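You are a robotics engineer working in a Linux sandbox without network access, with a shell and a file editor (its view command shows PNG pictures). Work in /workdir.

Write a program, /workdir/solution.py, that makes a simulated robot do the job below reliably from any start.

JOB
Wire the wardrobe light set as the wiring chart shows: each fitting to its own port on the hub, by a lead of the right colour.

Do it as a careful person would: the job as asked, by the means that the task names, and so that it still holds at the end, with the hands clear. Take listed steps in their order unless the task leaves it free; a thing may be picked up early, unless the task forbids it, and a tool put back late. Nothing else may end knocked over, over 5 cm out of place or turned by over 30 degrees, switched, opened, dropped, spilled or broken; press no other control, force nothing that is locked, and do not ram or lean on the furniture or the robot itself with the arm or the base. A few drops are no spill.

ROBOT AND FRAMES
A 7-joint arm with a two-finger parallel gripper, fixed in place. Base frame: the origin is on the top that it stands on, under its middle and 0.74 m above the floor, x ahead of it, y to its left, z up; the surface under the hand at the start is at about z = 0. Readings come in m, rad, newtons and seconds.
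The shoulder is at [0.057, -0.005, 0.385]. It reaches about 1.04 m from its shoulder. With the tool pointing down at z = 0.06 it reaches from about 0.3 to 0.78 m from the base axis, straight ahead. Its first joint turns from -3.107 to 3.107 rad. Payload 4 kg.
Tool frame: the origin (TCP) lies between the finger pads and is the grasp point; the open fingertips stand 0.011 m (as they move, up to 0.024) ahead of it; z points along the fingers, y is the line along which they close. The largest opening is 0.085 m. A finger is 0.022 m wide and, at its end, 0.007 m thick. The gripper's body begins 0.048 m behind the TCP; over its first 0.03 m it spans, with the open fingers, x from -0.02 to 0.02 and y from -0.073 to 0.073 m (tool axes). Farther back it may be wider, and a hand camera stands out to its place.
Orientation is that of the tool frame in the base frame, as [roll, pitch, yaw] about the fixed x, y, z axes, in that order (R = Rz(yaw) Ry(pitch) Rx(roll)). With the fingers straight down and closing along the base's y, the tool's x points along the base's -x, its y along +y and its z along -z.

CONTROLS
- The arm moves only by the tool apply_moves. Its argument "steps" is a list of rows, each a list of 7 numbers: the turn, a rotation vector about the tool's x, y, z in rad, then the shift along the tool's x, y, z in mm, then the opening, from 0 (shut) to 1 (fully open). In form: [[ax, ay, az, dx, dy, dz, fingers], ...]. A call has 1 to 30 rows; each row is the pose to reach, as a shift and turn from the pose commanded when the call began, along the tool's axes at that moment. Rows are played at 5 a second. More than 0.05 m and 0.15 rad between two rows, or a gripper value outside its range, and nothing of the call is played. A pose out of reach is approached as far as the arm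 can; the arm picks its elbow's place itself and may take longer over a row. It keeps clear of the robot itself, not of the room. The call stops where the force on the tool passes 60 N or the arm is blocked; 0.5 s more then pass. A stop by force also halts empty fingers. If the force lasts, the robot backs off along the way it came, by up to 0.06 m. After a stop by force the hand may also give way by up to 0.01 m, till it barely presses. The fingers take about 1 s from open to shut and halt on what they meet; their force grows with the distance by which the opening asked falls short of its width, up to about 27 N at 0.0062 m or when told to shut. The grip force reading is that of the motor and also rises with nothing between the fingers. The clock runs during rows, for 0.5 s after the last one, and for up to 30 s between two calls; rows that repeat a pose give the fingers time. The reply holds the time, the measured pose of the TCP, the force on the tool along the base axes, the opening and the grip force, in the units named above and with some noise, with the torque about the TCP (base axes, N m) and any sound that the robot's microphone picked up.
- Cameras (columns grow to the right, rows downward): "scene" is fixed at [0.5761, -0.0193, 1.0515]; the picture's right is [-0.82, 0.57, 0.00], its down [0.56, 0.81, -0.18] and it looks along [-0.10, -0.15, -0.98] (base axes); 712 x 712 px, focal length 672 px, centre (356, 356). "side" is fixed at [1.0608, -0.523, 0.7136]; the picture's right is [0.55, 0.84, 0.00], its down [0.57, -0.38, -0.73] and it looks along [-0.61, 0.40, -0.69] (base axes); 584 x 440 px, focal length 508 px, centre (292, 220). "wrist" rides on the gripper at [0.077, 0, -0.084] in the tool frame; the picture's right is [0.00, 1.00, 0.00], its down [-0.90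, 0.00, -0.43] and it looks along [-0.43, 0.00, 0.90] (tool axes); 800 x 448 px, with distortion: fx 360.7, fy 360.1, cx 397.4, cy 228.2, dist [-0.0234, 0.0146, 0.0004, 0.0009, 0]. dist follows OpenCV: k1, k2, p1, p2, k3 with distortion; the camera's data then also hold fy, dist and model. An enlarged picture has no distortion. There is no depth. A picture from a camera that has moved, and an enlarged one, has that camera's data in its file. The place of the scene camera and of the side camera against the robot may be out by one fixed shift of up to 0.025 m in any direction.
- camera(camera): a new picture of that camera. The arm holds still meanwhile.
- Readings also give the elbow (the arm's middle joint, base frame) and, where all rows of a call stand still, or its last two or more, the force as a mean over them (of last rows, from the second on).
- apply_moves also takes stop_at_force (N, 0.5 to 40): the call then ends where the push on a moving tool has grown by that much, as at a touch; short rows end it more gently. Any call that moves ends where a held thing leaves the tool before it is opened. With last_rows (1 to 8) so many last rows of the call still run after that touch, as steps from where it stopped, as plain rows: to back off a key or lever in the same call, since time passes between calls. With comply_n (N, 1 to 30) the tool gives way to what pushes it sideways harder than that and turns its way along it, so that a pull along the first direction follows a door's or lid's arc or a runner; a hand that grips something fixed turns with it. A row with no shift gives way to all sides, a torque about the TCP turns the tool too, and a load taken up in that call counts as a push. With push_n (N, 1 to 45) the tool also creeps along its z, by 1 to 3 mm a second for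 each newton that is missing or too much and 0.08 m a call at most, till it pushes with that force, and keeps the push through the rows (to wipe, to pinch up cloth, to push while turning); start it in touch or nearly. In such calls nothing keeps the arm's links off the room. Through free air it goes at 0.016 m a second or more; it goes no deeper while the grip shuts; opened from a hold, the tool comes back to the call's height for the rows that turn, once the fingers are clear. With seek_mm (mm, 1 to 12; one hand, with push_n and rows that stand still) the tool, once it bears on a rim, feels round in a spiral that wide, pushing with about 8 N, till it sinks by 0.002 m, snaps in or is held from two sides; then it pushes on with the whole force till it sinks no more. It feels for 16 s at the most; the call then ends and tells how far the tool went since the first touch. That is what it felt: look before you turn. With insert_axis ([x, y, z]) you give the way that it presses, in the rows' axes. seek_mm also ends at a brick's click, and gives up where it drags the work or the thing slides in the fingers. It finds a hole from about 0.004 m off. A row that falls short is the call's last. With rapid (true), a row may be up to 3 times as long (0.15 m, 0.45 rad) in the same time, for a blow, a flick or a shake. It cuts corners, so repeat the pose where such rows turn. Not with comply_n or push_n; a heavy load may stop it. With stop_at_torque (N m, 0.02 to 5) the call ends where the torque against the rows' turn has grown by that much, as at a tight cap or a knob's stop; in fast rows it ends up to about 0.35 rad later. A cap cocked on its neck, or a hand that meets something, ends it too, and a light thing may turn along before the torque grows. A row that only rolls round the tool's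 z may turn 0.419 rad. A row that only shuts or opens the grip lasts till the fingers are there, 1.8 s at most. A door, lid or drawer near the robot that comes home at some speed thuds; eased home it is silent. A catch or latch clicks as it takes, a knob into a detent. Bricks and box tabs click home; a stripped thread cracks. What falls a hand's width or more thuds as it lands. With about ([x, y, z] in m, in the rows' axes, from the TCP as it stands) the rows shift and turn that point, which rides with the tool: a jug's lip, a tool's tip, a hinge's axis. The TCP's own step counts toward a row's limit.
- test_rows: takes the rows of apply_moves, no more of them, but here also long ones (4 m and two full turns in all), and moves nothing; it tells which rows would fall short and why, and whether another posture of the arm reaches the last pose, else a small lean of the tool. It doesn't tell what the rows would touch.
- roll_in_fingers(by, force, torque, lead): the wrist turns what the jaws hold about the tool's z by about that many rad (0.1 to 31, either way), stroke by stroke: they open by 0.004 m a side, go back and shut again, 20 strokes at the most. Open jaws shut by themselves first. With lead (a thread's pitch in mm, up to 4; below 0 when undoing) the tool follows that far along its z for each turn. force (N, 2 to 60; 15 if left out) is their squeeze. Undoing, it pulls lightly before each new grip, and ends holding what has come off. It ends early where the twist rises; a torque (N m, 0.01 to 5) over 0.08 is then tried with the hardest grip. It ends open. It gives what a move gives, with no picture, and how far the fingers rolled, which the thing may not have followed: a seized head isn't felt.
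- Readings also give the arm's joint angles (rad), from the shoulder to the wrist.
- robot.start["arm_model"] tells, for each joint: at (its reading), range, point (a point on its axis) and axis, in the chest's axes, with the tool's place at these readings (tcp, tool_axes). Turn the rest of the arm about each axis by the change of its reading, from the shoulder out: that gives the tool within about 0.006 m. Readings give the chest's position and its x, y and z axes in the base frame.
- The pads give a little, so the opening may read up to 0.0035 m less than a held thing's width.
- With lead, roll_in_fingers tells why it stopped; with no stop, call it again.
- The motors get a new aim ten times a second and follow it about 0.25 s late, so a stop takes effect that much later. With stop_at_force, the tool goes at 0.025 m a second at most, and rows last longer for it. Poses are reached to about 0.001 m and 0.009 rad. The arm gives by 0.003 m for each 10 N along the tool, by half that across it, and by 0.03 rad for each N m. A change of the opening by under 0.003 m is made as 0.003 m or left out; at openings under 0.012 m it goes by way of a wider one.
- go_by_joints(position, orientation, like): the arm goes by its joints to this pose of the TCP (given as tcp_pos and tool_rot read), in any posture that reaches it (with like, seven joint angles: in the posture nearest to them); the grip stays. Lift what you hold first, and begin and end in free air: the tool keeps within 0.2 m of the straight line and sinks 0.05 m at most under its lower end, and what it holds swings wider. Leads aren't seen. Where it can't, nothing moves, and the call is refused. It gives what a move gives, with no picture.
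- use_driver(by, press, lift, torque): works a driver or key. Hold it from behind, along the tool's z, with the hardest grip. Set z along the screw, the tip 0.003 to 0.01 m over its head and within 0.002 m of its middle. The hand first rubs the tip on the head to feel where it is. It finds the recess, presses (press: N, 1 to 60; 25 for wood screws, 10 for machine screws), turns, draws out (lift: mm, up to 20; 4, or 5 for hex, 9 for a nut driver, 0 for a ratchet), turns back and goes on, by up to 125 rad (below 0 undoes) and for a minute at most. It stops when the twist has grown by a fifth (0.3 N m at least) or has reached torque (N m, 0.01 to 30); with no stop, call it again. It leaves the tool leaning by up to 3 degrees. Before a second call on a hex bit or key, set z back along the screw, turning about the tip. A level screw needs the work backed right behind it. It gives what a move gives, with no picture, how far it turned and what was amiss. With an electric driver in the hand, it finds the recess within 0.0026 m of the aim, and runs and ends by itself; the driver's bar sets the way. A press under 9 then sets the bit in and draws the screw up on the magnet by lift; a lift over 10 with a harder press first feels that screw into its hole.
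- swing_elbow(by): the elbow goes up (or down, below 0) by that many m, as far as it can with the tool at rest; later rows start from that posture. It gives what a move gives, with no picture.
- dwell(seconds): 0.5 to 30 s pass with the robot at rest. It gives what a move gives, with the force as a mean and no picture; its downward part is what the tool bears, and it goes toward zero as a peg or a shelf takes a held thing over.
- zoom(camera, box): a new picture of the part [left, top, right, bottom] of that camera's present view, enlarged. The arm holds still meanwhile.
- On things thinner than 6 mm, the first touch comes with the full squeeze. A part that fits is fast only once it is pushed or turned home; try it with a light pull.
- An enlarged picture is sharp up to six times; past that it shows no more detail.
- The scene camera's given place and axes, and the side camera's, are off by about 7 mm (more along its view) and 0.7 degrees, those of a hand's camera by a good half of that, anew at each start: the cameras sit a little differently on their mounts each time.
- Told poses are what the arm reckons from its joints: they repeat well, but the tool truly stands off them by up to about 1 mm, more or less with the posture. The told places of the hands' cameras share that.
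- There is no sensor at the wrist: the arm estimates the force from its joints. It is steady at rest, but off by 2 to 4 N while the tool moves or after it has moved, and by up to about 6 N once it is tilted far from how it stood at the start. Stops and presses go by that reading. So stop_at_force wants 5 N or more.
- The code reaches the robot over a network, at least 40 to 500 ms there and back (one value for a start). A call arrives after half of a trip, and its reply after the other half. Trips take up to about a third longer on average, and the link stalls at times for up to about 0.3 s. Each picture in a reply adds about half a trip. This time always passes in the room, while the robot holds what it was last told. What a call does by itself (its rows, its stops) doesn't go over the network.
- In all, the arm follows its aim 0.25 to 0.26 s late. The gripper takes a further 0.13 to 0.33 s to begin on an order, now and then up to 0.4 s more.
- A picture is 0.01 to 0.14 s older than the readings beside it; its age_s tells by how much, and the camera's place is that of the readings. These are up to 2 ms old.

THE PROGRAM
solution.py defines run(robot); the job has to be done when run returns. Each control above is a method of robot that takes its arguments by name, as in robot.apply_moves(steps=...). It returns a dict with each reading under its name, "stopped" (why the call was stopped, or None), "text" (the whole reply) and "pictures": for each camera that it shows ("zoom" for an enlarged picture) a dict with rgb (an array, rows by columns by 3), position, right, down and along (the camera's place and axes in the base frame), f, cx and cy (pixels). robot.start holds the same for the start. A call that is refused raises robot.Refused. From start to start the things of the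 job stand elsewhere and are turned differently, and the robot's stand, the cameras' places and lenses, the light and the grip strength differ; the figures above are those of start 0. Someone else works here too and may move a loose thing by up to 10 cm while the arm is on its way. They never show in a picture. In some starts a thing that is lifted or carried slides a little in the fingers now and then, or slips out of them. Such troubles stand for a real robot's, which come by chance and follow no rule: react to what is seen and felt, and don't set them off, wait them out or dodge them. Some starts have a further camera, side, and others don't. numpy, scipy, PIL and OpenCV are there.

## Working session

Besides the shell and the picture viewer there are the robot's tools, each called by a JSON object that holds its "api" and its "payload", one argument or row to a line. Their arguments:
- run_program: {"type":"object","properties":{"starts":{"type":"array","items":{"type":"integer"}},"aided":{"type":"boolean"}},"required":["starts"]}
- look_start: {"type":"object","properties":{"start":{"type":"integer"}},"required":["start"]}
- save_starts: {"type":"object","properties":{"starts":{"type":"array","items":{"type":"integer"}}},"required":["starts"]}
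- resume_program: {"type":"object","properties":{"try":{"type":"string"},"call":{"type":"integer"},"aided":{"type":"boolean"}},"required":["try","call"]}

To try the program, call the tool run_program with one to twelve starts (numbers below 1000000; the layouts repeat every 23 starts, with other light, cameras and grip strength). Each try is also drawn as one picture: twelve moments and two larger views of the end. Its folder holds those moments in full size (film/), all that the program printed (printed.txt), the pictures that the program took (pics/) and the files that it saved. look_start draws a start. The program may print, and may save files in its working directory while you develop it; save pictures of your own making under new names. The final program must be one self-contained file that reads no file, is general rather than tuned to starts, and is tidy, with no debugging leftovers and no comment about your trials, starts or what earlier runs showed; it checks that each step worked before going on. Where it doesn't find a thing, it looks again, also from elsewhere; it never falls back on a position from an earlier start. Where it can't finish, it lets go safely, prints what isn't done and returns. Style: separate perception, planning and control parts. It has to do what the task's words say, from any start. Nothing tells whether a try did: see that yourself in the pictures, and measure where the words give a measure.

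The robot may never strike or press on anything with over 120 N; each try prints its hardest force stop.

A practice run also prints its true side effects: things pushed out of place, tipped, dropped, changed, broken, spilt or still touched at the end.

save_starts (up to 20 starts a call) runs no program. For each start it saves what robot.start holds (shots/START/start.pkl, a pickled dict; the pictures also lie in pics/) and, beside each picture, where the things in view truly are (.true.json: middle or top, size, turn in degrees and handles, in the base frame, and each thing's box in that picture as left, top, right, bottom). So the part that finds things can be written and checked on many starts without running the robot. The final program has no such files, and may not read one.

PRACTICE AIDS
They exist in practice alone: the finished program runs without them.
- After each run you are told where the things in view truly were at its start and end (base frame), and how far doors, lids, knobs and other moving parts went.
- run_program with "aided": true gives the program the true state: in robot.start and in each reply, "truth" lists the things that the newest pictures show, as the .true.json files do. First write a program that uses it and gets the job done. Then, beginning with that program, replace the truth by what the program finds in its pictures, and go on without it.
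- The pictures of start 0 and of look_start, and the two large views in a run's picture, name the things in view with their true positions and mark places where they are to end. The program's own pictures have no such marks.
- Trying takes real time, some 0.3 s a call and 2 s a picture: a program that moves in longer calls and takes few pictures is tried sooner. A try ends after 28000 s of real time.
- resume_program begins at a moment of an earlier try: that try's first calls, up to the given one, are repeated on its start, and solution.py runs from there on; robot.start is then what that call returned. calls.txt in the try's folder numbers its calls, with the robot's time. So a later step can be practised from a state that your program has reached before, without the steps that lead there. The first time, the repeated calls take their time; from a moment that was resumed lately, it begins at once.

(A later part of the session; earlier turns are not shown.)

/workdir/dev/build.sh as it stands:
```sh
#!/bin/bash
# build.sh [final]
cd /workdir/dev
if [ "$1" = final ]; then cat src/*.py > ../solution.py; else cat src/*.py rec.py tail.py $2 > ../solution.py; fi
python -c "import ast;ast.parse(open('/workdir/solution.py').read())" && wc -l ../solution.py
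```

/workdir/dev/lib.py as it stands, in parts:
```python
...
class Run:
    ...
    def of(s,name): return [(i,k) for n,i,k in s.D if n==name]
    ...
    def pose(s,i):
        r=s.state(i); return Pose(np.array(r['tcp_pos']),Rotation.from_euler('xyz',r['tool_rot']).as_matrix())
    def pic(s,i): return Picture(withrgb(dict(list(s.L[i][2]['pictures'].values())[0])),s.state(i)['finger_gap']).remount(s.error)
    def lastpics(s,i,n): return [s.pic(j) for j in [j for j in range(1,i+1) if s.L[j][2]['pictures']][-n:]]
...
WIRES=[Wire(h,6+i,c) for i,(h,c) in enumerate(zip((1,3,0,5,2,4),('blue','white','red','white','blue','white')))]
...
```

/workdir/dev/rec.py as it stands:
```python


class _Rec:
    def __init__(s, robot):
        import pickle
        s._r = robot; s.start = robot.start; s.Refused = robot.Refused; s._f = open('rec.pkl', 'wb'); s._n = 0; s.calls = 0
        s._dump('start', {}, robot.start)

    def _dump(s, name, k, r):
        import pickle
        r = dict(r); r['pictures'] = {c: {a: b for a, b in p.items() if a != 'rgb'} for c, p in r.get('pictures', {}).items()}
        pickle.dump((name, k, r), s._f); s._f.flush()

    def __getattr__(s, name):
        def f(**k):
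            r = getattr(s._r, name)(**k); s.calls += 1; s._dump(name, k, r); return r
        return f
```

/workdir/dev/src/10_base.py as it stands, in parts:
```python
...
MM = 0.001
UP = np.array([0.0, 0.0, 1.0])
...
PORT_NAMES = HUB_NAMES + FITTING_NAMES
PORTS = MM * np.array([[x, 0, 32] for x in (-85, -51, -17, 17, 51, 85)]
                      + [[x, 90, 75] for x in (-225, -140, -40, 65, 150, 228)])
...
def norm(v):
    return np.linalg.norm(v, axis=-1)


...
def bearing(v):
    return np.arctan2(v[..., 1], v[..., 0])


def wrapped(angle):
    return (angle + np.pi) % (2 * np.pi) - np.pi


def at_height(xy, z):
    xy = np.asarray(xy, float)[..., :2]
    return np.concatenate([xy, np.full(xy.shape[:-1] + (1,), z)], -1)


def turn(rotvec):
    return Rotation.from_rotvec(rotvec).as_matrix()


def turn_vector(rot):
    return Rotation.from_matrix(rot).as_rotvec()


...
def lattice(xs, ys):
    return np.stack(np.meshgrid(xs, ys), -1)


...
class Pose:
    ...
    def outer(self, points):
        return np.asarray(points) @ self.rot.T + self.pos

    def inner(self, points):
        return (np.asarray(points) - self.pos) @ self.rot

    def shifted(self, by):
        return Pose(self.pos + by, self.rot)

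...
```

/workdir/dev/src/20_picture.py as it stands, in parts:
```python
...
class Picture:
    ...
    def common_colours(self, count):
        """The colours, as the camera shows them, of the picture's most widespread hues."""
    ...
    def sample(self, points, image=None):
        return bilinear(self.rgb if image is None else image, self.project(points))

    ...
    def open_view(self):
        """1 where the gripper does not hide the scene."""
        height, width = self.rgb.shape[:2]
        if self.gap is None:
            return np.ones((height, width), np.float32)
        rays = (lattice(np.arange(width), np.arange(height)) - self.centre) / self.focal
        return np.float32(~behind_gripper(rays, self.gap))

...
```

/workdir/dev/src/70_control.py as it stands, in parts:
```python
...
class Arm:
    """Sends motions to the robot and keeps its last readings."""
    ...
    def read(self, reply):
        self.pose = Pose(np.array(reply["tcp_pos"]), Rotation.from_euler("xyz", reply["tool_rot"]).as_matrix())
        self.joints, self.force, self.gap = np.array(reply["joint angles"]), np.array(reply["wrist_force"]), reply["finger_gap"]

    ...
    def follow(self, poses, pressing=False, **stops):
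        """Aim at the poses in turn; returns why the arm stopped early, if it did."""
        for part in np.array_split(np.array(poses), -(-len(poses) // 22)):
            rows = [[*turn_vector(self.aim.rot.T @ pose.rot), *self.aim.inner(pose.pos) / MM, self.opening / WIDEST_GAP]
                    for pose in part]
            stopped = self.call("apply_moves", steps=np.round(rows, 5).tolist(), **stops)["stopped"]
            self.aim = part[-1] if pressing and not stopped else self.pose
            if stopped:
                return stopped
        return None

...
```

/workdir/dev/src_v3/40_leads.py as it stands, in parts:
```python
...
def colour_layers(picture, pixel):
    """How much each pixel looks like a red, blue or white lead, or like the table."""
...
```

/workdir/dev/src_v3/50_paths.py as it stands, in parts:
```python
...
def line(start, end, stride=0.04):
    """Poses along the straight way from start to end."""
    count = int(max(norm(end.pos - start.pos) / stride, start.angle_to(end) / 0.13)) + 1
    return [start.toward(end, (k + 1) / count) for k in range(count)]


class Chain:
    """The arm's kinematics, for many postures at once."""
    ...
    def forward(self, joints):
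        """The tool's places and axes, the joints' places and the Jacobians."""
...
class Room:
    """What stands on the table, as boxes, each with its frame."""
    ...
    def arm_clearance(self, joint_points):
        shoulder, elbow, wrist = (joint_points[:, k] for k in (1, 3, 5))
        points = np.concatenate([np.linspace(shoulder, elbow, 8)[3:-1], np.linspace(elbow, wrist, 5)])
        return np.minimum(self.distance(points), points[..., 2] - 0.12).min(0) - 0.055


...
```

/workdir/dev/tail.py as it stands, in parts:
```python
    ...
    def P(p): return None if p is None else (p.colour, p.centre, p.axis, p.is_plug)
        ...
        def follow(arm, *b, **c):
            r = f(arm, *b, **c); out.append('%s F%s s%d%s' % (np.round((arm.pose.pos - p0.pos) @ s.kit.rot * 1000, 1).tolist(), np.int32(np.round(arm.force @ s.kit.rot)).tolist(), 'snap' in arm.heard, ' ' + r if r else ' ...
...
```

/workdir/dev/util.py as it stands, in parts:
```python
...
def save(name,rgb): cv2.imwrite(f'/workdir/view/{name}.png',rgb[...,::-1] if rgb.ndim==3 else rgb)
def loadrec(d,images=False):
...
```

View /workdir/view/m.png

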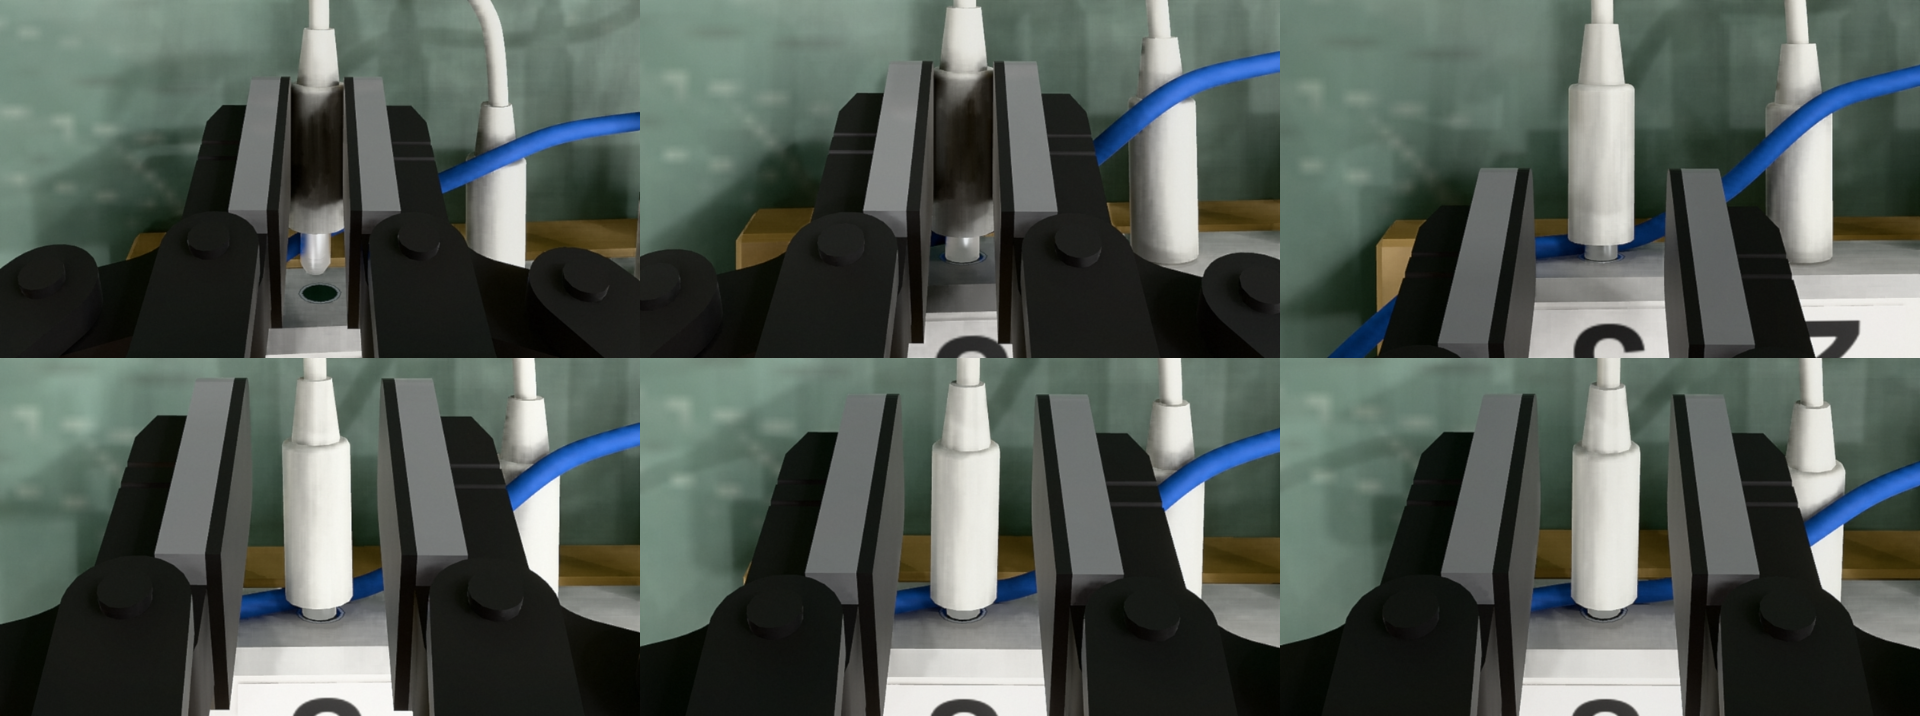

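```bash
cd /workdir/dev; grep -E 'DID|scene|line_up' ../runs/020_start1050/log.txt | cut -c1-150 | head -50; cat > t_m.py <<'E'
from lib import *
R=Run('020_start1050')
pts=R.kit.outer(at_height(lattice(np.arange(-.28,.28,.0007),np.arange(.16,-.16,-.0007)),.03))
ims=[]
for i,k in R.of('scene')[-8:]:
    best=max(R.lastpics(i,k['n']),key=lambda p:p.sample(pts[150:350:10,300:650:10],p.open_view()).mean())
    im=np.uint8(best.sample(pts)); cv2.putText(im,str(i),(10,30),0,1,(255,255,0),2); ims.append(cv2.resize(im,None,fx=.6,fy=.6))
save('m',np.vstack([np.hstack(ims[:4]),np.hstack(ims[4:])]))
E
python t_m.py
```

```text
[35 114s] scene 5 r-140,-34:368 r-183,-21:368 b273,3:364 b-393,-11:364 b317,12:364 b-348,-14:364 w431,55:364 w162,-4:360 w205,3:360 w-330,77:364 w390,
[53 203s] line_up 2 roll 0.16 hole [ 0.1 -0.1 -0.1]
[65 230s] DID begin [4] 
[68 239s] scene 1 w434,55:360 w392,38:360 w356,-52:364
[83 299s] line_up HINGE roll 0.00 hole [-0.2 -0.1 -0.1]
[94 322s] DID finish [4, 11] 
[111 358s] scene 5 r-182,-21:368 r-139,-32:372 b-393,-7:372 b316,14:364 b272,5:364 b-349,-11:372 w392,38:360 w432,54:360 w-329,78:368?
[125 434s] line_up B roll 0.24 hole [ 0. -0.  0.]
[137 459s] DID begin [2, 4, 11] 
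[140 465s] scene 1 b-325,-151:372 b277,0:360 b316,11:360
[154 546s] line_up RIGHT DOOR roll 0.00 hole [-0.1  0.   0. ]
[165 566s] DID finish [2, 4, 10, 11] 
[181 596s] scene 5 r-183,-21:368 r-140,-32:368 b316,14:364 b272,6:364 b-18,-81:184? b193,89:20? w392,38:360 w432,54:360 w-329,77:356?
[193 653s] DID begin [2, 4, 10, 11] 
[211 687s] scene 5 r-324,-187:368 r-443,-139:368 b316,13:364 b272,5:364 b-17,-81:180? b193,88:20? w392,38:360 w432,54:360 w-330,78:364 w-290,96:364
[232 780s] line_up 1 roll 0.08 hole [-0.3 -0.1 -0.1]
[244 812s] DID begin [2, 3, 4, 10, 11] 
[250 820s] scene 2 w-283,-75:360x2.2 w436,54:64? w395,36:96?
[264 867s] line_up SPOT roll 0.00 hole [-0.1 -0.1 -0.1]
[277 889s] DID finish [2, 3, 4, 7, 10, 11] 
[295 922s] scene 5 r-441,-138:368 r-325,-189:368 b316,13:364 b272,5:364 b-18,-81:180?x2.5 w432,56:360 w392,38:360
[309 1009s] line_up A roll 0.16 hole [ 0.1 -0.  -0. ]
[319 1029s] DID begin [1, 2, 3, 4, 7, 10, 11] 
[328 1042s] scene 3 b-296,-87:384x3.0 b-4,-25:20?
[344 1093s] line_up LEFT DOOR roll 0.00 hole [-0.2  0.  -0. ]
[358 1117s] DID finish [1, 2, 3, 4, 6, 7, 10, 11] 
[375 1155s] scene 5 r-324,-188:368 r-442,-138:368 b-18,-81:180?x2.2 b192,83:28? b-9,-29:20? w433,54:360 w391,38:360
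[393 1240s] line_up IN roll 0.08 hole [-0.1  0.1  0.1]
[406 1266s] DID begin [0, 1, 2, 3, 4, 6, 7, 10, 11] 
[409 1271s] scene 1 r-307,-176:368
[423 1328s] line_up DRIVER roll 0.00 hole [ 0.1  0.  -0. ]
[434 1350s] DID finish [0, 1, 2, 3, 4, 6, 7, 8, 10, 11] 
[452 1384s] scene 5 b-18,-80:180?x3.0 w391,37:360 w432,55:360
[467 1459s] line_up 3 roll -0.08 hole [-0.1  0.1  0.1]
[677 1914s] DID revisit [0, 1, 2, 3, 4, 5, 6, 7, 8, 10, 11] 
[680 1919s] scene 1 w356,-13:392
[694 1975s] line_up DRAWER roll 0.00 hole [ 0.3 -0.  -0. ]
[708 1998s] DID finish [0, 1, 2, 3, 4, 5, 6, 7, 8, 9, 10, 11] 
[722 2013s] DID inspect [0, 1, 2, 3, 4, 5, 6, 7, 8, 9, 10, 11] 
```

View /workdir/view/m.png

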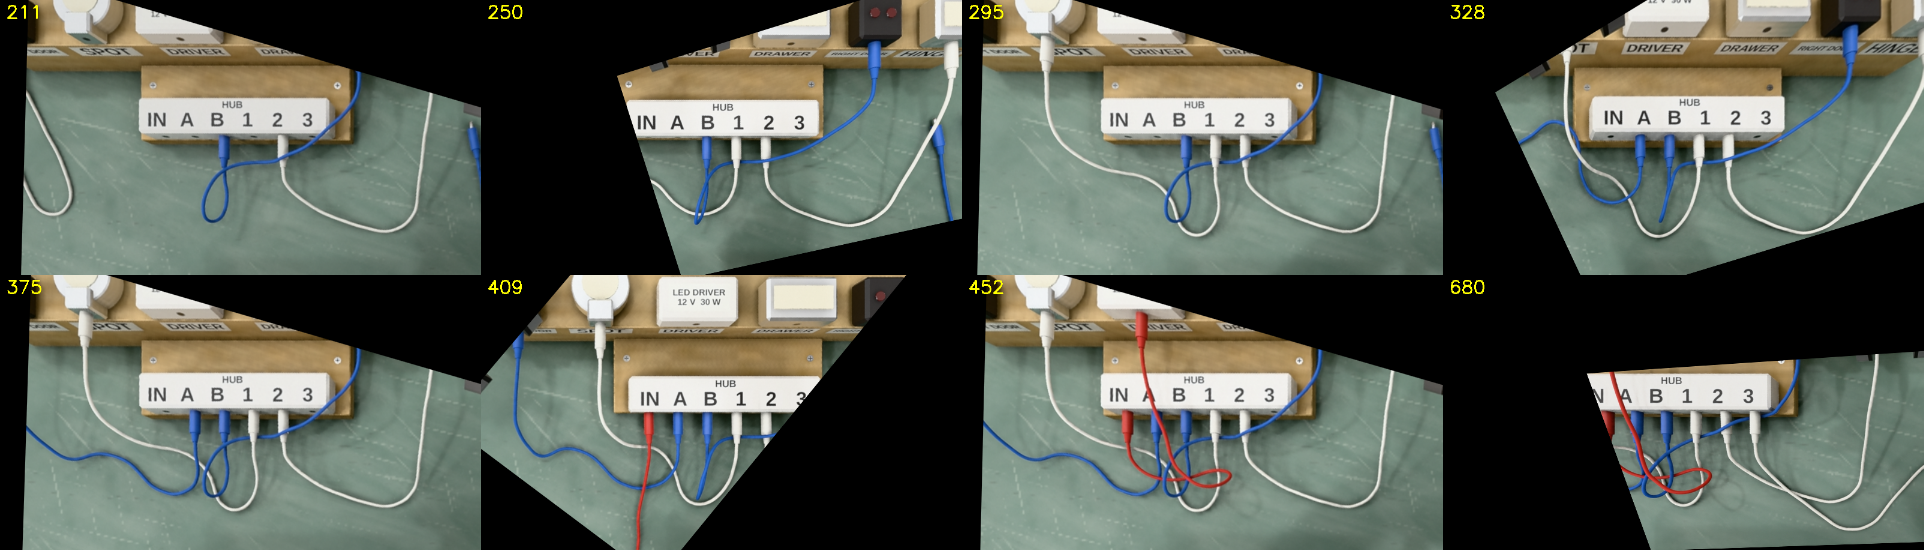

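View /workdir/runs/020_start1050/film.png

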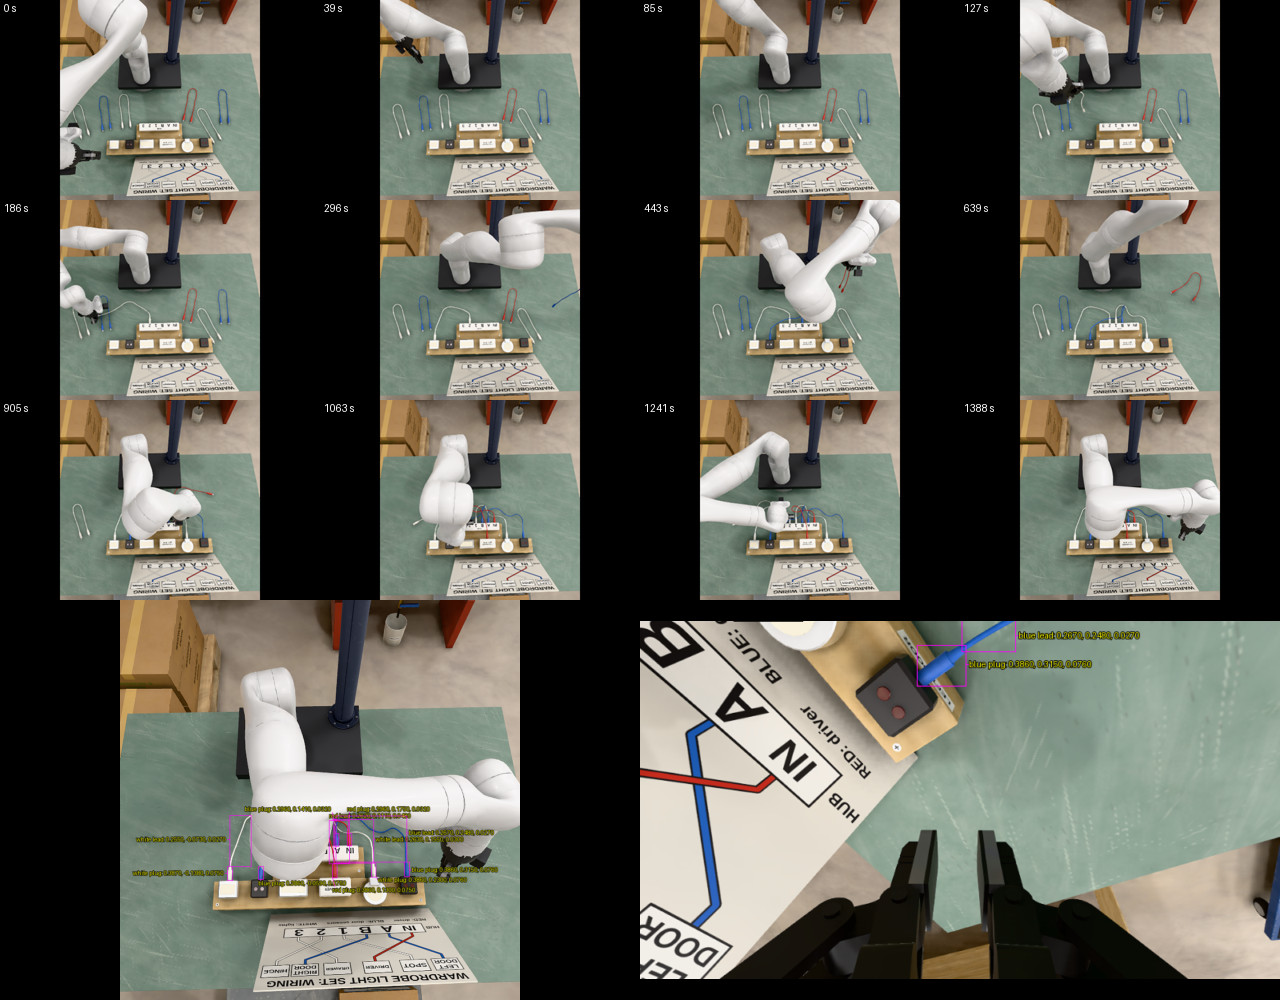

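```bash
cd /workdir/dev; cat > t17.py <<'E'
from lib import *
import os
rows=[]
for name in sorted(n for n in os.listdir('/workdir/runs') if n[:3] in('014','015','016','020')):
    L=loadrec(name); ch=Chain(L[0][2]); idx=[i for i,(n,k,r) in enumerate(L) if 'joint angles' in r]
    J=np.array([L[i][2]['joint angles'] for i in idx]); P=ch.forward(J)[2]
    sh,el,wr=P[:,1],P[:,3],P[:,5]
    pole=np.array([-.065,.165])
    d_el=norm(el[:,:2]-pole); d_fore=norm(np.linspace(el,wr,12)[...,:2]-pole).min(0); d_up=norm(np.linspace(sh,el,12)[...,:2]-pole).min(0)
    cl=Room().arm_clearance(P)
    k=np.argmin(np.minimum(d_fore,d_up)); rows.append((min(d_fore[k],d_up[k]),name,idx[k],d_el[k],d_fore[k],d_up[k],cl[k],J[k]))
    for i in idx:
        if L[i][2].get('stopped') and 'blocked' in L[i][2]['stopped']: print('BLOCK',name,i,L[i][2]['stopped'][:80])
for r in sorted(rows,key=lambda r:r[0])[:14]: print('%.3f'%r[0],r[1],r[2],np.round(r[3:7],3),r[7])
E
python t17.py
```

```text
BLOCK 020_start1046 9 stopped in row 10: the arm was blocked (arm near the robot's body); the commande
0.071 015_start2 393 [ 0.086  0.086  0.071 -0.027] [ 1.918  0.606  1.415  1.578  2.763 -1.674  1.299]
0.108 015_start11 34 [0.164 0.164 0.108 0.014] [ 1.705  0.803  0.368  1.642 -0.379  0.768 -1.731]
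0.109 015_start9 10 [0.175 0.175 0.109 0.017] [ 1.696  0.846  0.244  1.335  0.063  0.661 -0.201]
0.111 020_start1037 311 [0.23  0.23  0.111 0.017] [ 1.686  1.129 -0.456  1.485  1.25   0.97  -2.346]
0.112 016_start22 108 [0.152 0.152 0.112 0.019] [ 1.679  0.733 -0.38   1.847  0.438  0.646 -2.119]
0.112 016_start29 368 [0.13  0.13  0.112 0.019] [ 1.707  0.599  1.73   1.44   2.623 -1.859 -2.393]
0.115 015_start7 610 [0.17  0.17  0.115 0.022] [ 1.665  0.803 -0.185  1.606  0.201  0.745 -2.206]
0.115 015_start14 140 [0.152 0.152 0.115 0.024] [-1.559 -0.675 -1.183  1.836 -0.408  1.225  0.297]
0.115 016_start21 495 [0.145 0.145 0.115 0.024] [ 1.695  0.66   2.     1.777 -0.377  1.307 -0.663]
0.116 016_start13 422 [0.202 0.202 0.116 0.023] [ 1.665  0.934  0.817  1.604  2.344 -0.963  1.784]
0.116 020_start1042 167 [0.183 0.183 0.116 0.025] [ 1.662  0.864 -0.785  0.555  0.592  1.84  -2.47 ]
0.119 016_start19 77 [0.199 0.199 0.119 0.027] [ 1.641  0.916 -0.037  2.014  0.086  0.216 -1.246]
0.122 014_start5 6 [0.129 0.129 0.122 0.031] [ 1.62   0.525  0.04   1.99   0.365  0.721 -0.38 ]
0.123 016_start38 386 [0.156 0.156 0.123 0.032] [ 1.621  0.672  0.77   1.04  -0.264  1.559 -2.346]
```

```bash
cd /workdir/dev; cat > t18.py <<'E'
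from lib import *
import os
# spin of each tethered carry
n=0;bad=[]
for name in sorted(n for n in os.listdir('/workdir/runs') if n[:3] in('015','016','020')):
    try: R=Run(name)
    except Exception: continue
    lines=open(f'/workdir/runs/{name}/log.txt').read().split('\n'); took=None
    for l in lines:
        m=re.match(r'\[(\d+) ',l)
        if not m: continue
        i=int(m.group(1))
        if ' took ' in l: took=i
        if ' line_up ' in l and 'SETBACK' not in l and took:
            port=PORT_NAMES.index(l.split('line_up ')[1].split(' roll')[0])
            if port in (6,7,10,11):
                w=WIRES[port-6]; side=np.sign(PORTS[port,0]-PORTS[w.hub,0]); a=[]
                for j in range(took+1,i):
                    if R.L[j][0]=='apply_moves':
                        p=R.pose(j-1); a+=[bearing(-(p.rot@turn(r[:3]))[:,0]) for r in R.L[j][1]['steps']]
                a=np.unwrap(a); bent=wrapped(a[0]-bearing(-R.kit.rot[:,1])); tot=(bent+a[-1]-a[0])*side; n+=1
                if tot<0: print(name,i,PORT_NAMES[port],'bent*side %.2f'%(bent*side),np.int32(1000*R.kit.inner(R.pose(took).pos)))
            took=None
print(n)
E
python t18.py
```

```text
015_start10 98 SPOT bent*side -1.89 [ 118 -175   24]
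015_start16 149 HINGE bent*side -1.76 [-251  -74   26]
015_start16 400 SPOT bent*side -1.70 [ 283 -128   27]
015_start4 173 SPOT bent*side -1.98 [314 -22  26]
015_start4 324 HINGE bent*side -0.56 [-173 -212   25]
016_start23 264 SPOT bent*side -0.87 [  41 -257   25]
016_start25 294 SPOT bent*side -1.67 [ 284 -137   24]
016_start29 70 SPOT bent*side -1.60 [  95 -201   24]
020_start1037 106 SPOT bent*side -1.59 [ 206 -176   25]
020_start1042 282 LEFT DOOR bent*side -1.81 [ 169 -132   26]
020_start1050 154 RIGHT DOOR bent*side -1.51 [-319 -151   24]
135
```

View /workdir/runs/020_start1046/film.png

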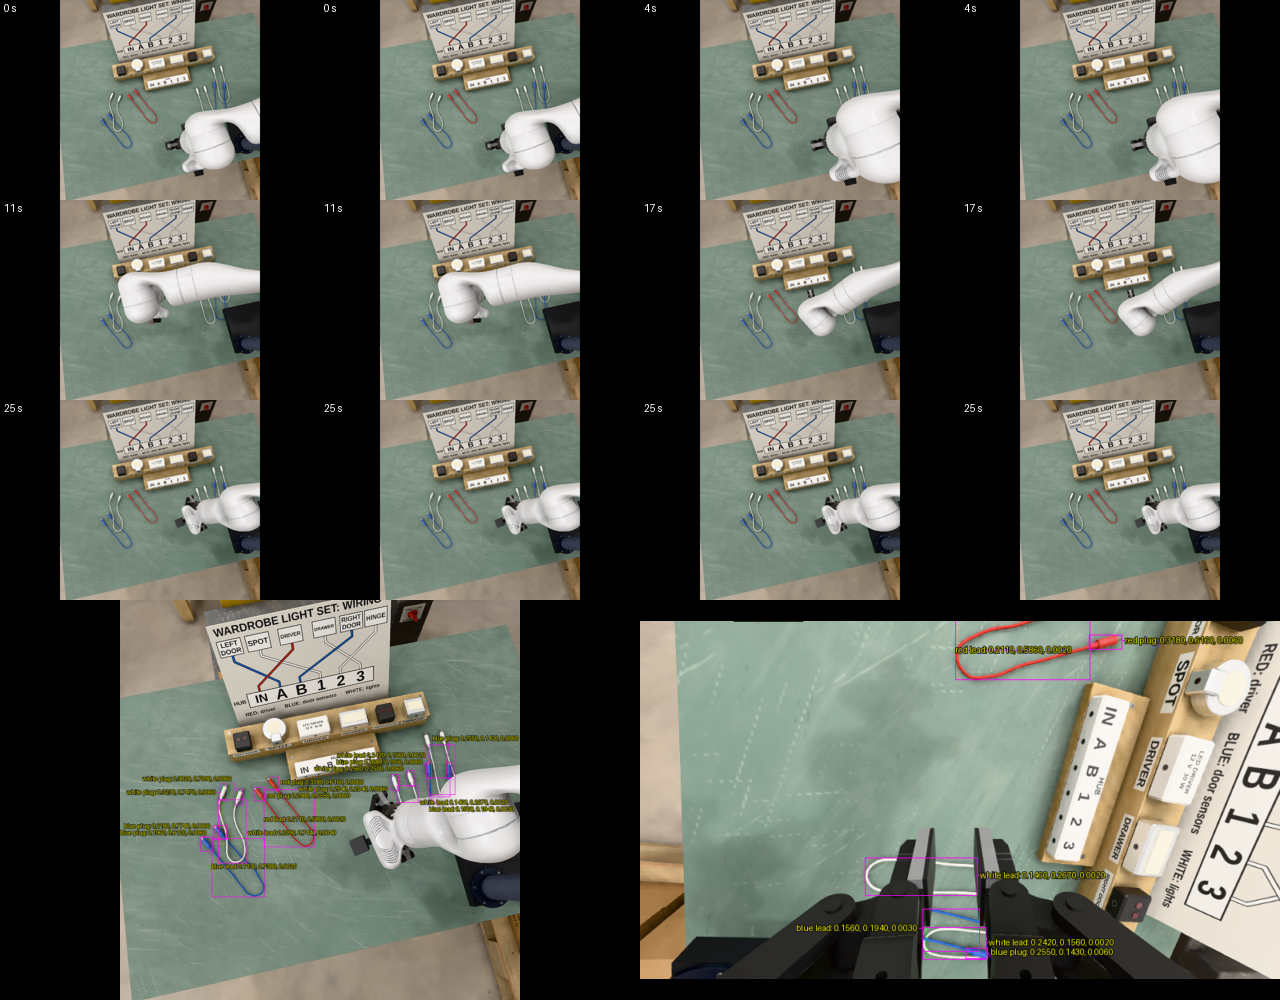

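```bash
cd /workdir/dev; python - <<'E'
from lib import *
L=loadrec('015_start2')
for i in range(388,398):
    n,k,r=L[i]; print(i,n,len(k.get('steps',[])) or '',np.round(k['like'],2) if 'like' in k else '', r.get('tcp_pos'),r.get('joint angles'),r.get('elbow'),r.get('wrist_force'),r.get('stopped'))
L=loadrec('020_start1046'); print(np.array(L[9][1]['steps'])); print({c:p['position'] for c,p in L[0][2]['pictures'].items()})
for i in (4,6,8): print([l for l in L[i][2]['text'].split('\n') if 'allow' in l])
E
grep -E '^\[3[89]' ../runs/015_start2/log.txt | cut -c1-200
```

```text
388 apply_moves 16  [0.4619, 0.4793, 0.3735] [1.141, 0.822, 0.775, 0.852, 2.559, -1.567, 1.23] [0.196, 0.2801, 0.668] [-0.4, 1.6, -1.4] None
389 apply_moves 16  [0.7232, 0.3219, 0.3272] [0.763, 1.005, 1.023, 0.792, 2.222, -1.337, -0.147] [0.3251, 0.241, 0.606] [0.0, -1.0, -0.5] None
390 zoom   None None None None None
391 zoom   None None None None None
392 apply_moves 18  [0.2377, 0.2843, 0.3692] [1.916, 0.578, 1.344, 1.672, 2.784, -1.562, 1.267] [-0.0099, 0.2251, 0.7341] [1.8, -0.4, 0.6] None
393 apply_moves 3  [0.2406, 0.2924, 0.3982] [1.918, 0.606, 1.415, 1.578, 2.763, -1.674, 1.299] [-0.013, 0.2339, 0.7269] [-0.1, 0.1, 0.2] None
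394 apply_moves 2  [0.2406, 0.2921, 0.4299] [1.918, 0.569, 1.422, 1.501, 2.794, -1.752, 1.276] [-0.0091, 0.2221, 0.7359] [-1.2, -3.1, -0.9] None
395 go_by_joints  [ 0.86  0.71  0.    0.74  0.13  1.8  -2.48] [0.4482, 0.3958, 0.4401] [0.881, 0.7, 0.054, 0.747, 0.093, 1.791, -2.461] [0.2368, 0.2062, 0.707] [1.0, 0.1, -0.2] None
396 apply_moves 3  [0.4471, 0.3964, 0.4405] [0.883, 0.709, 0.058, 0.73, 0.093, 1.808, -2.47] [0.2381, 0.2079, 0.7039] [1.0, -1.3, 1.6] None
397 zoom   None None None None None
[[ -0.012   0.005   0.13    1.744  -1.679  -3.193   0.212]
 [ -0.022   0.017   0.264   3.584  -3.777  -6.955   0.212]
 [ -0.031   0.031   0.398   5.415  -5.897 -10.667   0.212]
 [ -0.038   0.046   0.532   7.238  -8.038 -14.328   0.212]
 [ -0.043   0.062   0.665   9.051 -10.199 -17.937   0.212]
 [ -0.047   0.08    0.799  10.854 -12.379 -21.494   0.212]
 [ -0.048   0.098   0.932  12.648 -14.577 -25.      0.212]
 [ -0.048   0.118   1.066  14.431 -16.791 -28.455   0.212]
 [ -0.045   0.138   1.199  16.204 -19.02  -31.858   0.212]
 [ -0.04    0.159   1.332  17.965 -21.263 -35.209   0.212]
 [ -0.033   0.181   1.465  19.715 -23.518 -38.508   0.212]
 [ -0.022   0.203   1.597  21.453 -25.785 -41.755   0.212]
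 [ -0.022   0.203   1.597  21.453 -25.785 -41.755   0.212]
 [ -0.022   0.203   1.597  21.453 -25.785 -41.755   0.212]]
{'scene': array([0.016, 0.538, 0.999]), 'wrist': array([-0.065,  0.46 ,  0.402]), 'side': array([-0.215,  1.156,  1.057])}
["joints allow a turn about the tool's z of: [4.712, -1.92]"]
["joints allow a turn about the tool's z of: [4.712, -0.524]"]
["joints allow a turn about the tool's z of: [0.873, -2.618]"]
[392 851s] begin SETBACK the hand did not arrive (out of reach)
[395 861s] posture True [ 0.86  0.71  0.    0.74  0.13  1.8  -2.48]
```

```bash
cd /workdir/dev; cat > probe.py <<'E'


def run(robot):
    arm = Arm(robot)
    def test(name, poses):
        rows = [[*turn_vector(arm.aim.rot.T @ p.rot), *arm.aim.inner(p.pos) / MM, 0.212] for p in poses]
        r = robot.test_rows(steps=np.round(rows, 5).tolist()); print(name, '->', r['text'][:260].replace('\n', ' | '))
    p = arm.pose
    def spun(q, n=8, s=0.13): return [Pose(q.pos, q.rot @ turn([0, 0, s * k])) for k in range(n)]
    test('spin', spun(p))
    for d in ([0, 0, .005], [0, 0, .02], [0, 0, .045], [0, 0, -.02], [.02, 0, 0], [-.02, 0, 0], [0, .02, 0], [0, -.02, 0]):
        test(str(d), spun(p.shifted(np.array(d))))
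    print(arm.follow(spun(p)), arm.joints)
    print(arm.follow(spun(arm.pose)), arm.joints)
E
./build.sh probe.py
```

```text
2270 ../solution.py
```

{"api": "resume_program", "payload": {
  "try": "020_start1046",
  "call": 9
}}

```text
start 1046: the program ran to its end; ended at 25 s after 0 calls; force stops 0; side effects: none; picture: runs/021_start1046/film.png
truly, at the start (base frame, m): blue lead middle [0.113, 0.738, 0.002]; blue plug middle [0.196, 0.812, 0.006], turned -60.0 degrees; blue plug middle [0.218, 0.774, 0.006], turned -60.0 degrees; white lead middle [0.209, 0.744, 0.004]; white plug middle [0.323, 0.747, 0.006], turned -120.0 degrees; white plug middle [0.302, 0.709, 0.006], turned -120.0 degrees; red lead middle [0.211, 0.586, 0.002]; red plug middle [0.298, 0.655, 0.006], turned -63.0 degrees; red plug middle [0.318, 0.616, 0.006], turned -63.0 degrees; white lead middle [0.146, 0.267, 0.002]; white plug middle [0.254, 0.294, 0.006], turned -87.0 degrees; white plug middle [0.256, 0.25, 0.006], turned -87.0 degrees; blue lead middle [0.156, 0.194, 0.003]; blue plug middle [0.268, 0.195, 0.006], turned -100.0 degrees; blue plug middle [0.255, 0.143, 0.006], turned -105.0 degrees; white lead middle [0.242, 0.156, 0.002]
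truly, at the end (base frame, m): blue lead middle [0.113, 0.738, 0.002]; blue plug middle [0.196, 0.812, 0.006], turned -60.0 degrees; blue plug middle [0.218, 0.774, 0.006], turned -60.0 degrees; white lead middle [0.209, 0.744, 0.004]; white plug middle [0.323, 0.747, 0.006], turned -120.0 degrees; white plug middle [0.302, 0.709, 0.006], turned -120.0 degrees; red lead middle [0.211, 0.586, 0.002]; red plug middle [0.298, 0.655, 0.006], turned -63.0 degrees; red plug middle [0.318, 0.616, 0.006], turned -63.0 degrees; white lead middle [0.146, 0.267, 0.002]; white plug middle [0.254, 0.294, 0.006], turned -87.0 degrees; white plug middle [0.256, 0.25, 0.006], turned -87.0 degrees; blue lead middle [0.156, 0.194, 0.003]; blue plug middle [0.268, 0.195, 0.006], turned -100.0 degrees; blue plug middle [0.255, 0.143, 0.006], turned -105.0 degrees; white lead middle [0.242, 0.156, 0.002]
Traceback (most recent call last):
  File "solution.py", line 2268, in run
    try: _run(robot)
         ~~~~^^^^^^^
  File "solution.py", line 2168, in run
    eye = Eye(arm, robot.start)
  File "solution.py", line 1655, in __init__
    self.lens = Picture(start["pictures"]["wrist"])
                        ~~~~~~~~~~~~~~~~~^^^^^^^^^
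KeyError: 'wrist'
```

```bash
cd /workdir/dev; ./build.sh dev probe.py; tail -3 ../solution.py
```

```text
2284 ../solution.py
        test(str(d), spun(p.shifted(np.array(d))))
    print(arm.follow(spun(p)), arm.joints)
    print(arm.follow(spun(arm.pose)), arm.joints)
```

{"api": "resume_program", "payload": {
  "try": "020_start1046",
  "call": 9
}}

```text
start 1046: the program ran to its end; ended at 32 s after 11 calls; force stops 0; side effects: none; picture: runs/022_start1046/film.png
truly, at the start (base frame, m): blue lead middle [0.113, 0.738, 0.002]; blue plug middle [0.196, 0.812, 0.006], turned -60.0 degrees; blue plug middle [0.218, 0.774, 0.006], turned -60.0 degrees; white lead middle [0.209, 0.744, 0.004]; white plug middle [0.323, 0.747, 0.006], turned -120.0 degrees; white plug middle [0.302, 0.709, 0.006], turned -120.0 degrees; red lead middle [0.211, 0.586, 0.002]; red plug middle [0.298, 0.655, 0.006], turned -63.0 degrees; red plug middle [0.318, 0.616, 0.006], turned -63.0 degrees; white lead middle [0.146, 0.267, 0.002]; white plug middle [0.254, 0.294, 0.006], turned -87.0 degrees; white plug middle [0.256, 0.25, 0.006], turned -87.0 degrees; blue lead middle [0.156, 0.194, 0.003]; blue plug middle [0.268, 0.195, 0.006], turned -100.0 degrees; blue plug middle [0.255, 0.143, 0.006], turned -105.0 degrees; white lead middle [0.242, 0.156, 0.002]
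truly, at the end (base frame, m): blue lead middle [0.113, 0.738, 0.002]; blue plug middle [0.196, 0.812, 0.006], turned -60.0 degrees; blue plug middle [0.218, 0.774, 0.006], turned -60.0 degrees; white lead middle [0.209, 0.744, 0.004]; white plug middle [0.323, 0.747, 0.006], turned -120.0 degrees; white plug middle [0.302, 0.709, 0.006], turned -120.0 degrees; red lead middle [0.211, 0.586, 0.002]; red plug middle [0.298, 0.655, 0.006], turned -63.0 degrees; red plug middle [0.318, 0.616, 0.006], turned -63.0 degrees; white lead middle [0.146, 0.267, 0.002]; white plug middle [0.254, 0.294, 0.006], turned -87.0 degrees; white plug middle [0.256, 0.25, 0.006], turned -87.0 degrees; blue lead middle [0.156, 0.194, 0.003]; blue plug middle [0.268, 0.195, 0.006], turned -100.0 degrees; blue plug middle [0.255, 0.143, 0.006], turned -105.0 degrees; white lead middle [0.242, 0.156, 0.002]
spin -> every row is in reach
[0, 0, 0.005] -> every row is in reach
[0, 0, 0.02] -> every row is in reach
[0, 0, 0.045] -> every row is in reach
[0, 0, -0.02] -> every row is in reach
[0.02, 0, 0] -> every row is in reach
[-0.02, 0, 0] -> every row is in reach
[0, 0.02, 0] -> every row is in reach
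[0, -0.02, 0] -> every row is in reach
stopped in row 2: the arm was blocked (arm near the robot's body); the commanded pose is now the measured one [ 1.489  0.318 -0.089  2.028  0.316  0.621 -0.019]
stopped in row 2: the arm was blocked (arm near the robot's body); the commanded pose is now the measured one [ 1.489  0.318 -0.089  2.028  0.316  0.621 -0.019]
```

```bash
cd /workdir/dev; cat > probe.py <<'E'


def run(robot):
    arm = Arm(robot); p = arm.pose; texts = []
    call = arm.call
    def logged(*a, **k):
        r = call(*a, **k); texts.append(re.findall(r"z of: (.*)", r['text'])); return r
    arm.call = logged
    def spun(q, a): return Pose(q.pos, q.rot @ turn([0, 0, a]))
    back = spun(p, -0.5)
    print('back', arm.follow(line(p, back)), texts[-1])
    for d, t in [([0, 0, .02], 0), ([0, 0, .05], 0), ([0, 0, .1], 0), ([0, 0, -.03], 0), ([0, 0, -.07], 0), ([.02, 0, 0], 0), ([.05, 0, 0], 0), ([-.03, 0, 0], 0), ([0, .03, 0], 0), ([0, -.03, 0], 0), ([0, 0, 0], -.05), ([0, 0, 0], -.2)]:
        sh = arm.paths.chain.shoulder
        q = Pose(sh + turn(t * UP) @ (back.pos + d - sh), turn(t * UP) @ back.rot)
        a = arm.follow(line(arm.pose, q) + [q]); allow = texts[-1]
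        b = arm.follow(line(arm.pose, spun(q, 1.0)))
        print(d, t, bool(a), allow, bool(b), arm.joints)
        arm.follow(line(arm.pose, q))
E
./build.sh dev probe.py
```

```text
2288 ../solution.py
```

{"api": "resume_program", "payload": {
  "try": "020_start1046",
  "call": 9
}}

```text
start 1046: the program ran to its end; ended at 106 s after 37 calls; force stops 0; side effects: none; picture: runs/023_start1046/film.png
truly, at the start (base frame, m): blue lead middle [0.113, 0.738, 0.002]; blue plug middle [0.196, 0.812, 0.006], turned -60.0 degrees; blue plug middle [0.218, 0.774, 0.006], turned -60.0 degrees; white lead middle [0.209, 0.744, 0.004]; white plug middle [0.323, 0.747, 0.006], turned -120.0 degrees; white plug middle [0.302, 0.709, 0.006], turned -120.0 degrees; red lead middle [0.211, 0.586, 0.002]; red plug middle [0.298, 0.655, 0.006], turned -63.0 degrees; red plug middle [0.318, 0.616, 0.006], turned -63.0 degrees; white lead middle [0.146, 0.267, 0.002]; white plug middle [0.254, 0.294, 0.006], turned -87.0 degrees; white plug middle [0.256, 0.25, 0.006], turned -87.0 degrees; blue lead middle [0.156, 0.194, 0.003]; blue plug middle [0.268, 0.195, 0.006], turned -100.0 degrees; blue plug middle [0.255, 0.143, 0.006], turned -105.0 degrees; white lead middle [0.242, 0.156, 0.002]
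truly, at the end (base frame, m): blue lead middle [0.113, 0.738, 0.002]; blue plug middle [0.196, 0.812, 0.006], turned -60.0 degrees; blue plug middle [0.218, 0.774, 0.006], turned -60.0 degrees; white lead middle [0.209, 0.744, 0.004]; white plug middle [0.323, 0.747, 0.006], turned -120.0 degrees; white plug middle [0.302, 0.709, 0.006], turned -120.0 degrees; red lead middle [0.211, 0.586, 0.002]; red plug middle [0.298, 0.655, 0.006], turned -63.0 degrees; red plug middle [0.318, 0.616, 0.006], turned -63.0 degrees; white lead middle [0.146, 0.267, 0.002]; white plug middle [0.254, 0.294, 0.006], turned -87.0 degrees; white plug middle [0.256, 0.25, 0.006], turned -87.0 degrees; blue lead middle [0.156, 0.194, 0.003]; blue plug middle [0.268, 0.195, 0.006], turned -100.0 degrees; white lead middle [0.242, 0.156, 0.002]; white plug middle [0.352, 0.176, 0.006], turned -91.0 degrees
back None ['[0.349, -3.316]']
[0, 0, 0.02] 0 False ['[0.698, -3.316]'] False [ 1.522  0.278 -0.04   2.005  0.257  0.67  -0.454]
[0, 0, 0.05] 0 False ['[1.396, -3.316]'] False [ 1.449  0.239 -0.134  1.937  0.264  0.789 -0.454]
[0, 0, 0.1] 0 False ['[2.269, -3.491]'] False [ 1.353  0.178 -0.244  1.841  0.244  0.941 -0.419]
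[0, 0, -0.03] 0 False ['[0.349, -3.491]'] True [ 1.44   0.382 -0.154  2.063  0.422  0.543 -0.047]
[0, 0, -0.07] 0 False ['[1.047, -3.491]'] False [ 1.621  0.463  0.08   2.122  0.319  0.372 -0.55 ]
[0.02, 0, 0] 0 False ['[1.047, -3.316]'] False [ 1.438  0.319 -0.084  2.026  0.3    0.611 -0.45 ]
[0.05, 0, 0] 0 False ['[1.396, -3.316]'] False [ 1.337  0.325 -0.106  2.021  0.288  0.595 -0.363]
[-0.03, 0, 0] 0 False ['[0.349, -3.491]'] True [ 1.464  0.326 -0.222  2.023  0.396  0.653 -0.25 ]
[0, 0.03, 0] 0 False ['[0.873, -3.316]'] False [ 1.466  0.379 -0.122  1.936  0.323  0.658 -0.518]
[0, -0.03, 0] 0 False ['[1.745, -3.491]'] False [ 1.407  0.265 -0.183  2.115  0.358  0.595 -0.565]
[0, 0, 0] -0.05 False ['[1.222, -3.316]'] False [ 1.386  0.319 -0.162  2.03   0.36   0.625 -0.564]
[0, 0, 0] -0.2 False ['[1.745, -3.316]'] False [ 1.29   0.319 -0.093  2.028  0.325  0.623 -0.532]
```

```bash
cd /workdir/dev; cat > t_m.py <<'E'
from lib import *
R=Run('020_start1046')
ims=[np.uint8(R.pic(i).rgb) for i in (5,7)]
lay=[np.uint8(np.clip(colour_layers(R.pic(i),.0011)@np.array([[255, 40, 40], [60, 90, 255], [255, 255, 255], [20, 70, 30]]),0,255)) for i in (5,7)]
save('m',np.vstack([np.hstack(ims),np.hstack(lay)]))
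for i in (5,7): print(list(R.pic(i).common_colours(4)))
E
python t_m.py
```

```text
[array([199., 225., 205.], dtype=float32), array([209., 207., 207.], dtype=float32), array([223., 202., 183.], dtype=float32), array([132., 156., 138.], dtype=float32)]
[array([169., 191., 174.], dtype=float32), array([182., 178., 170.], dtype=float32), array([212.5, 173. , 116. ], dtype=float32), array([187. , 173. , 156.5], dtype=float32)]
```

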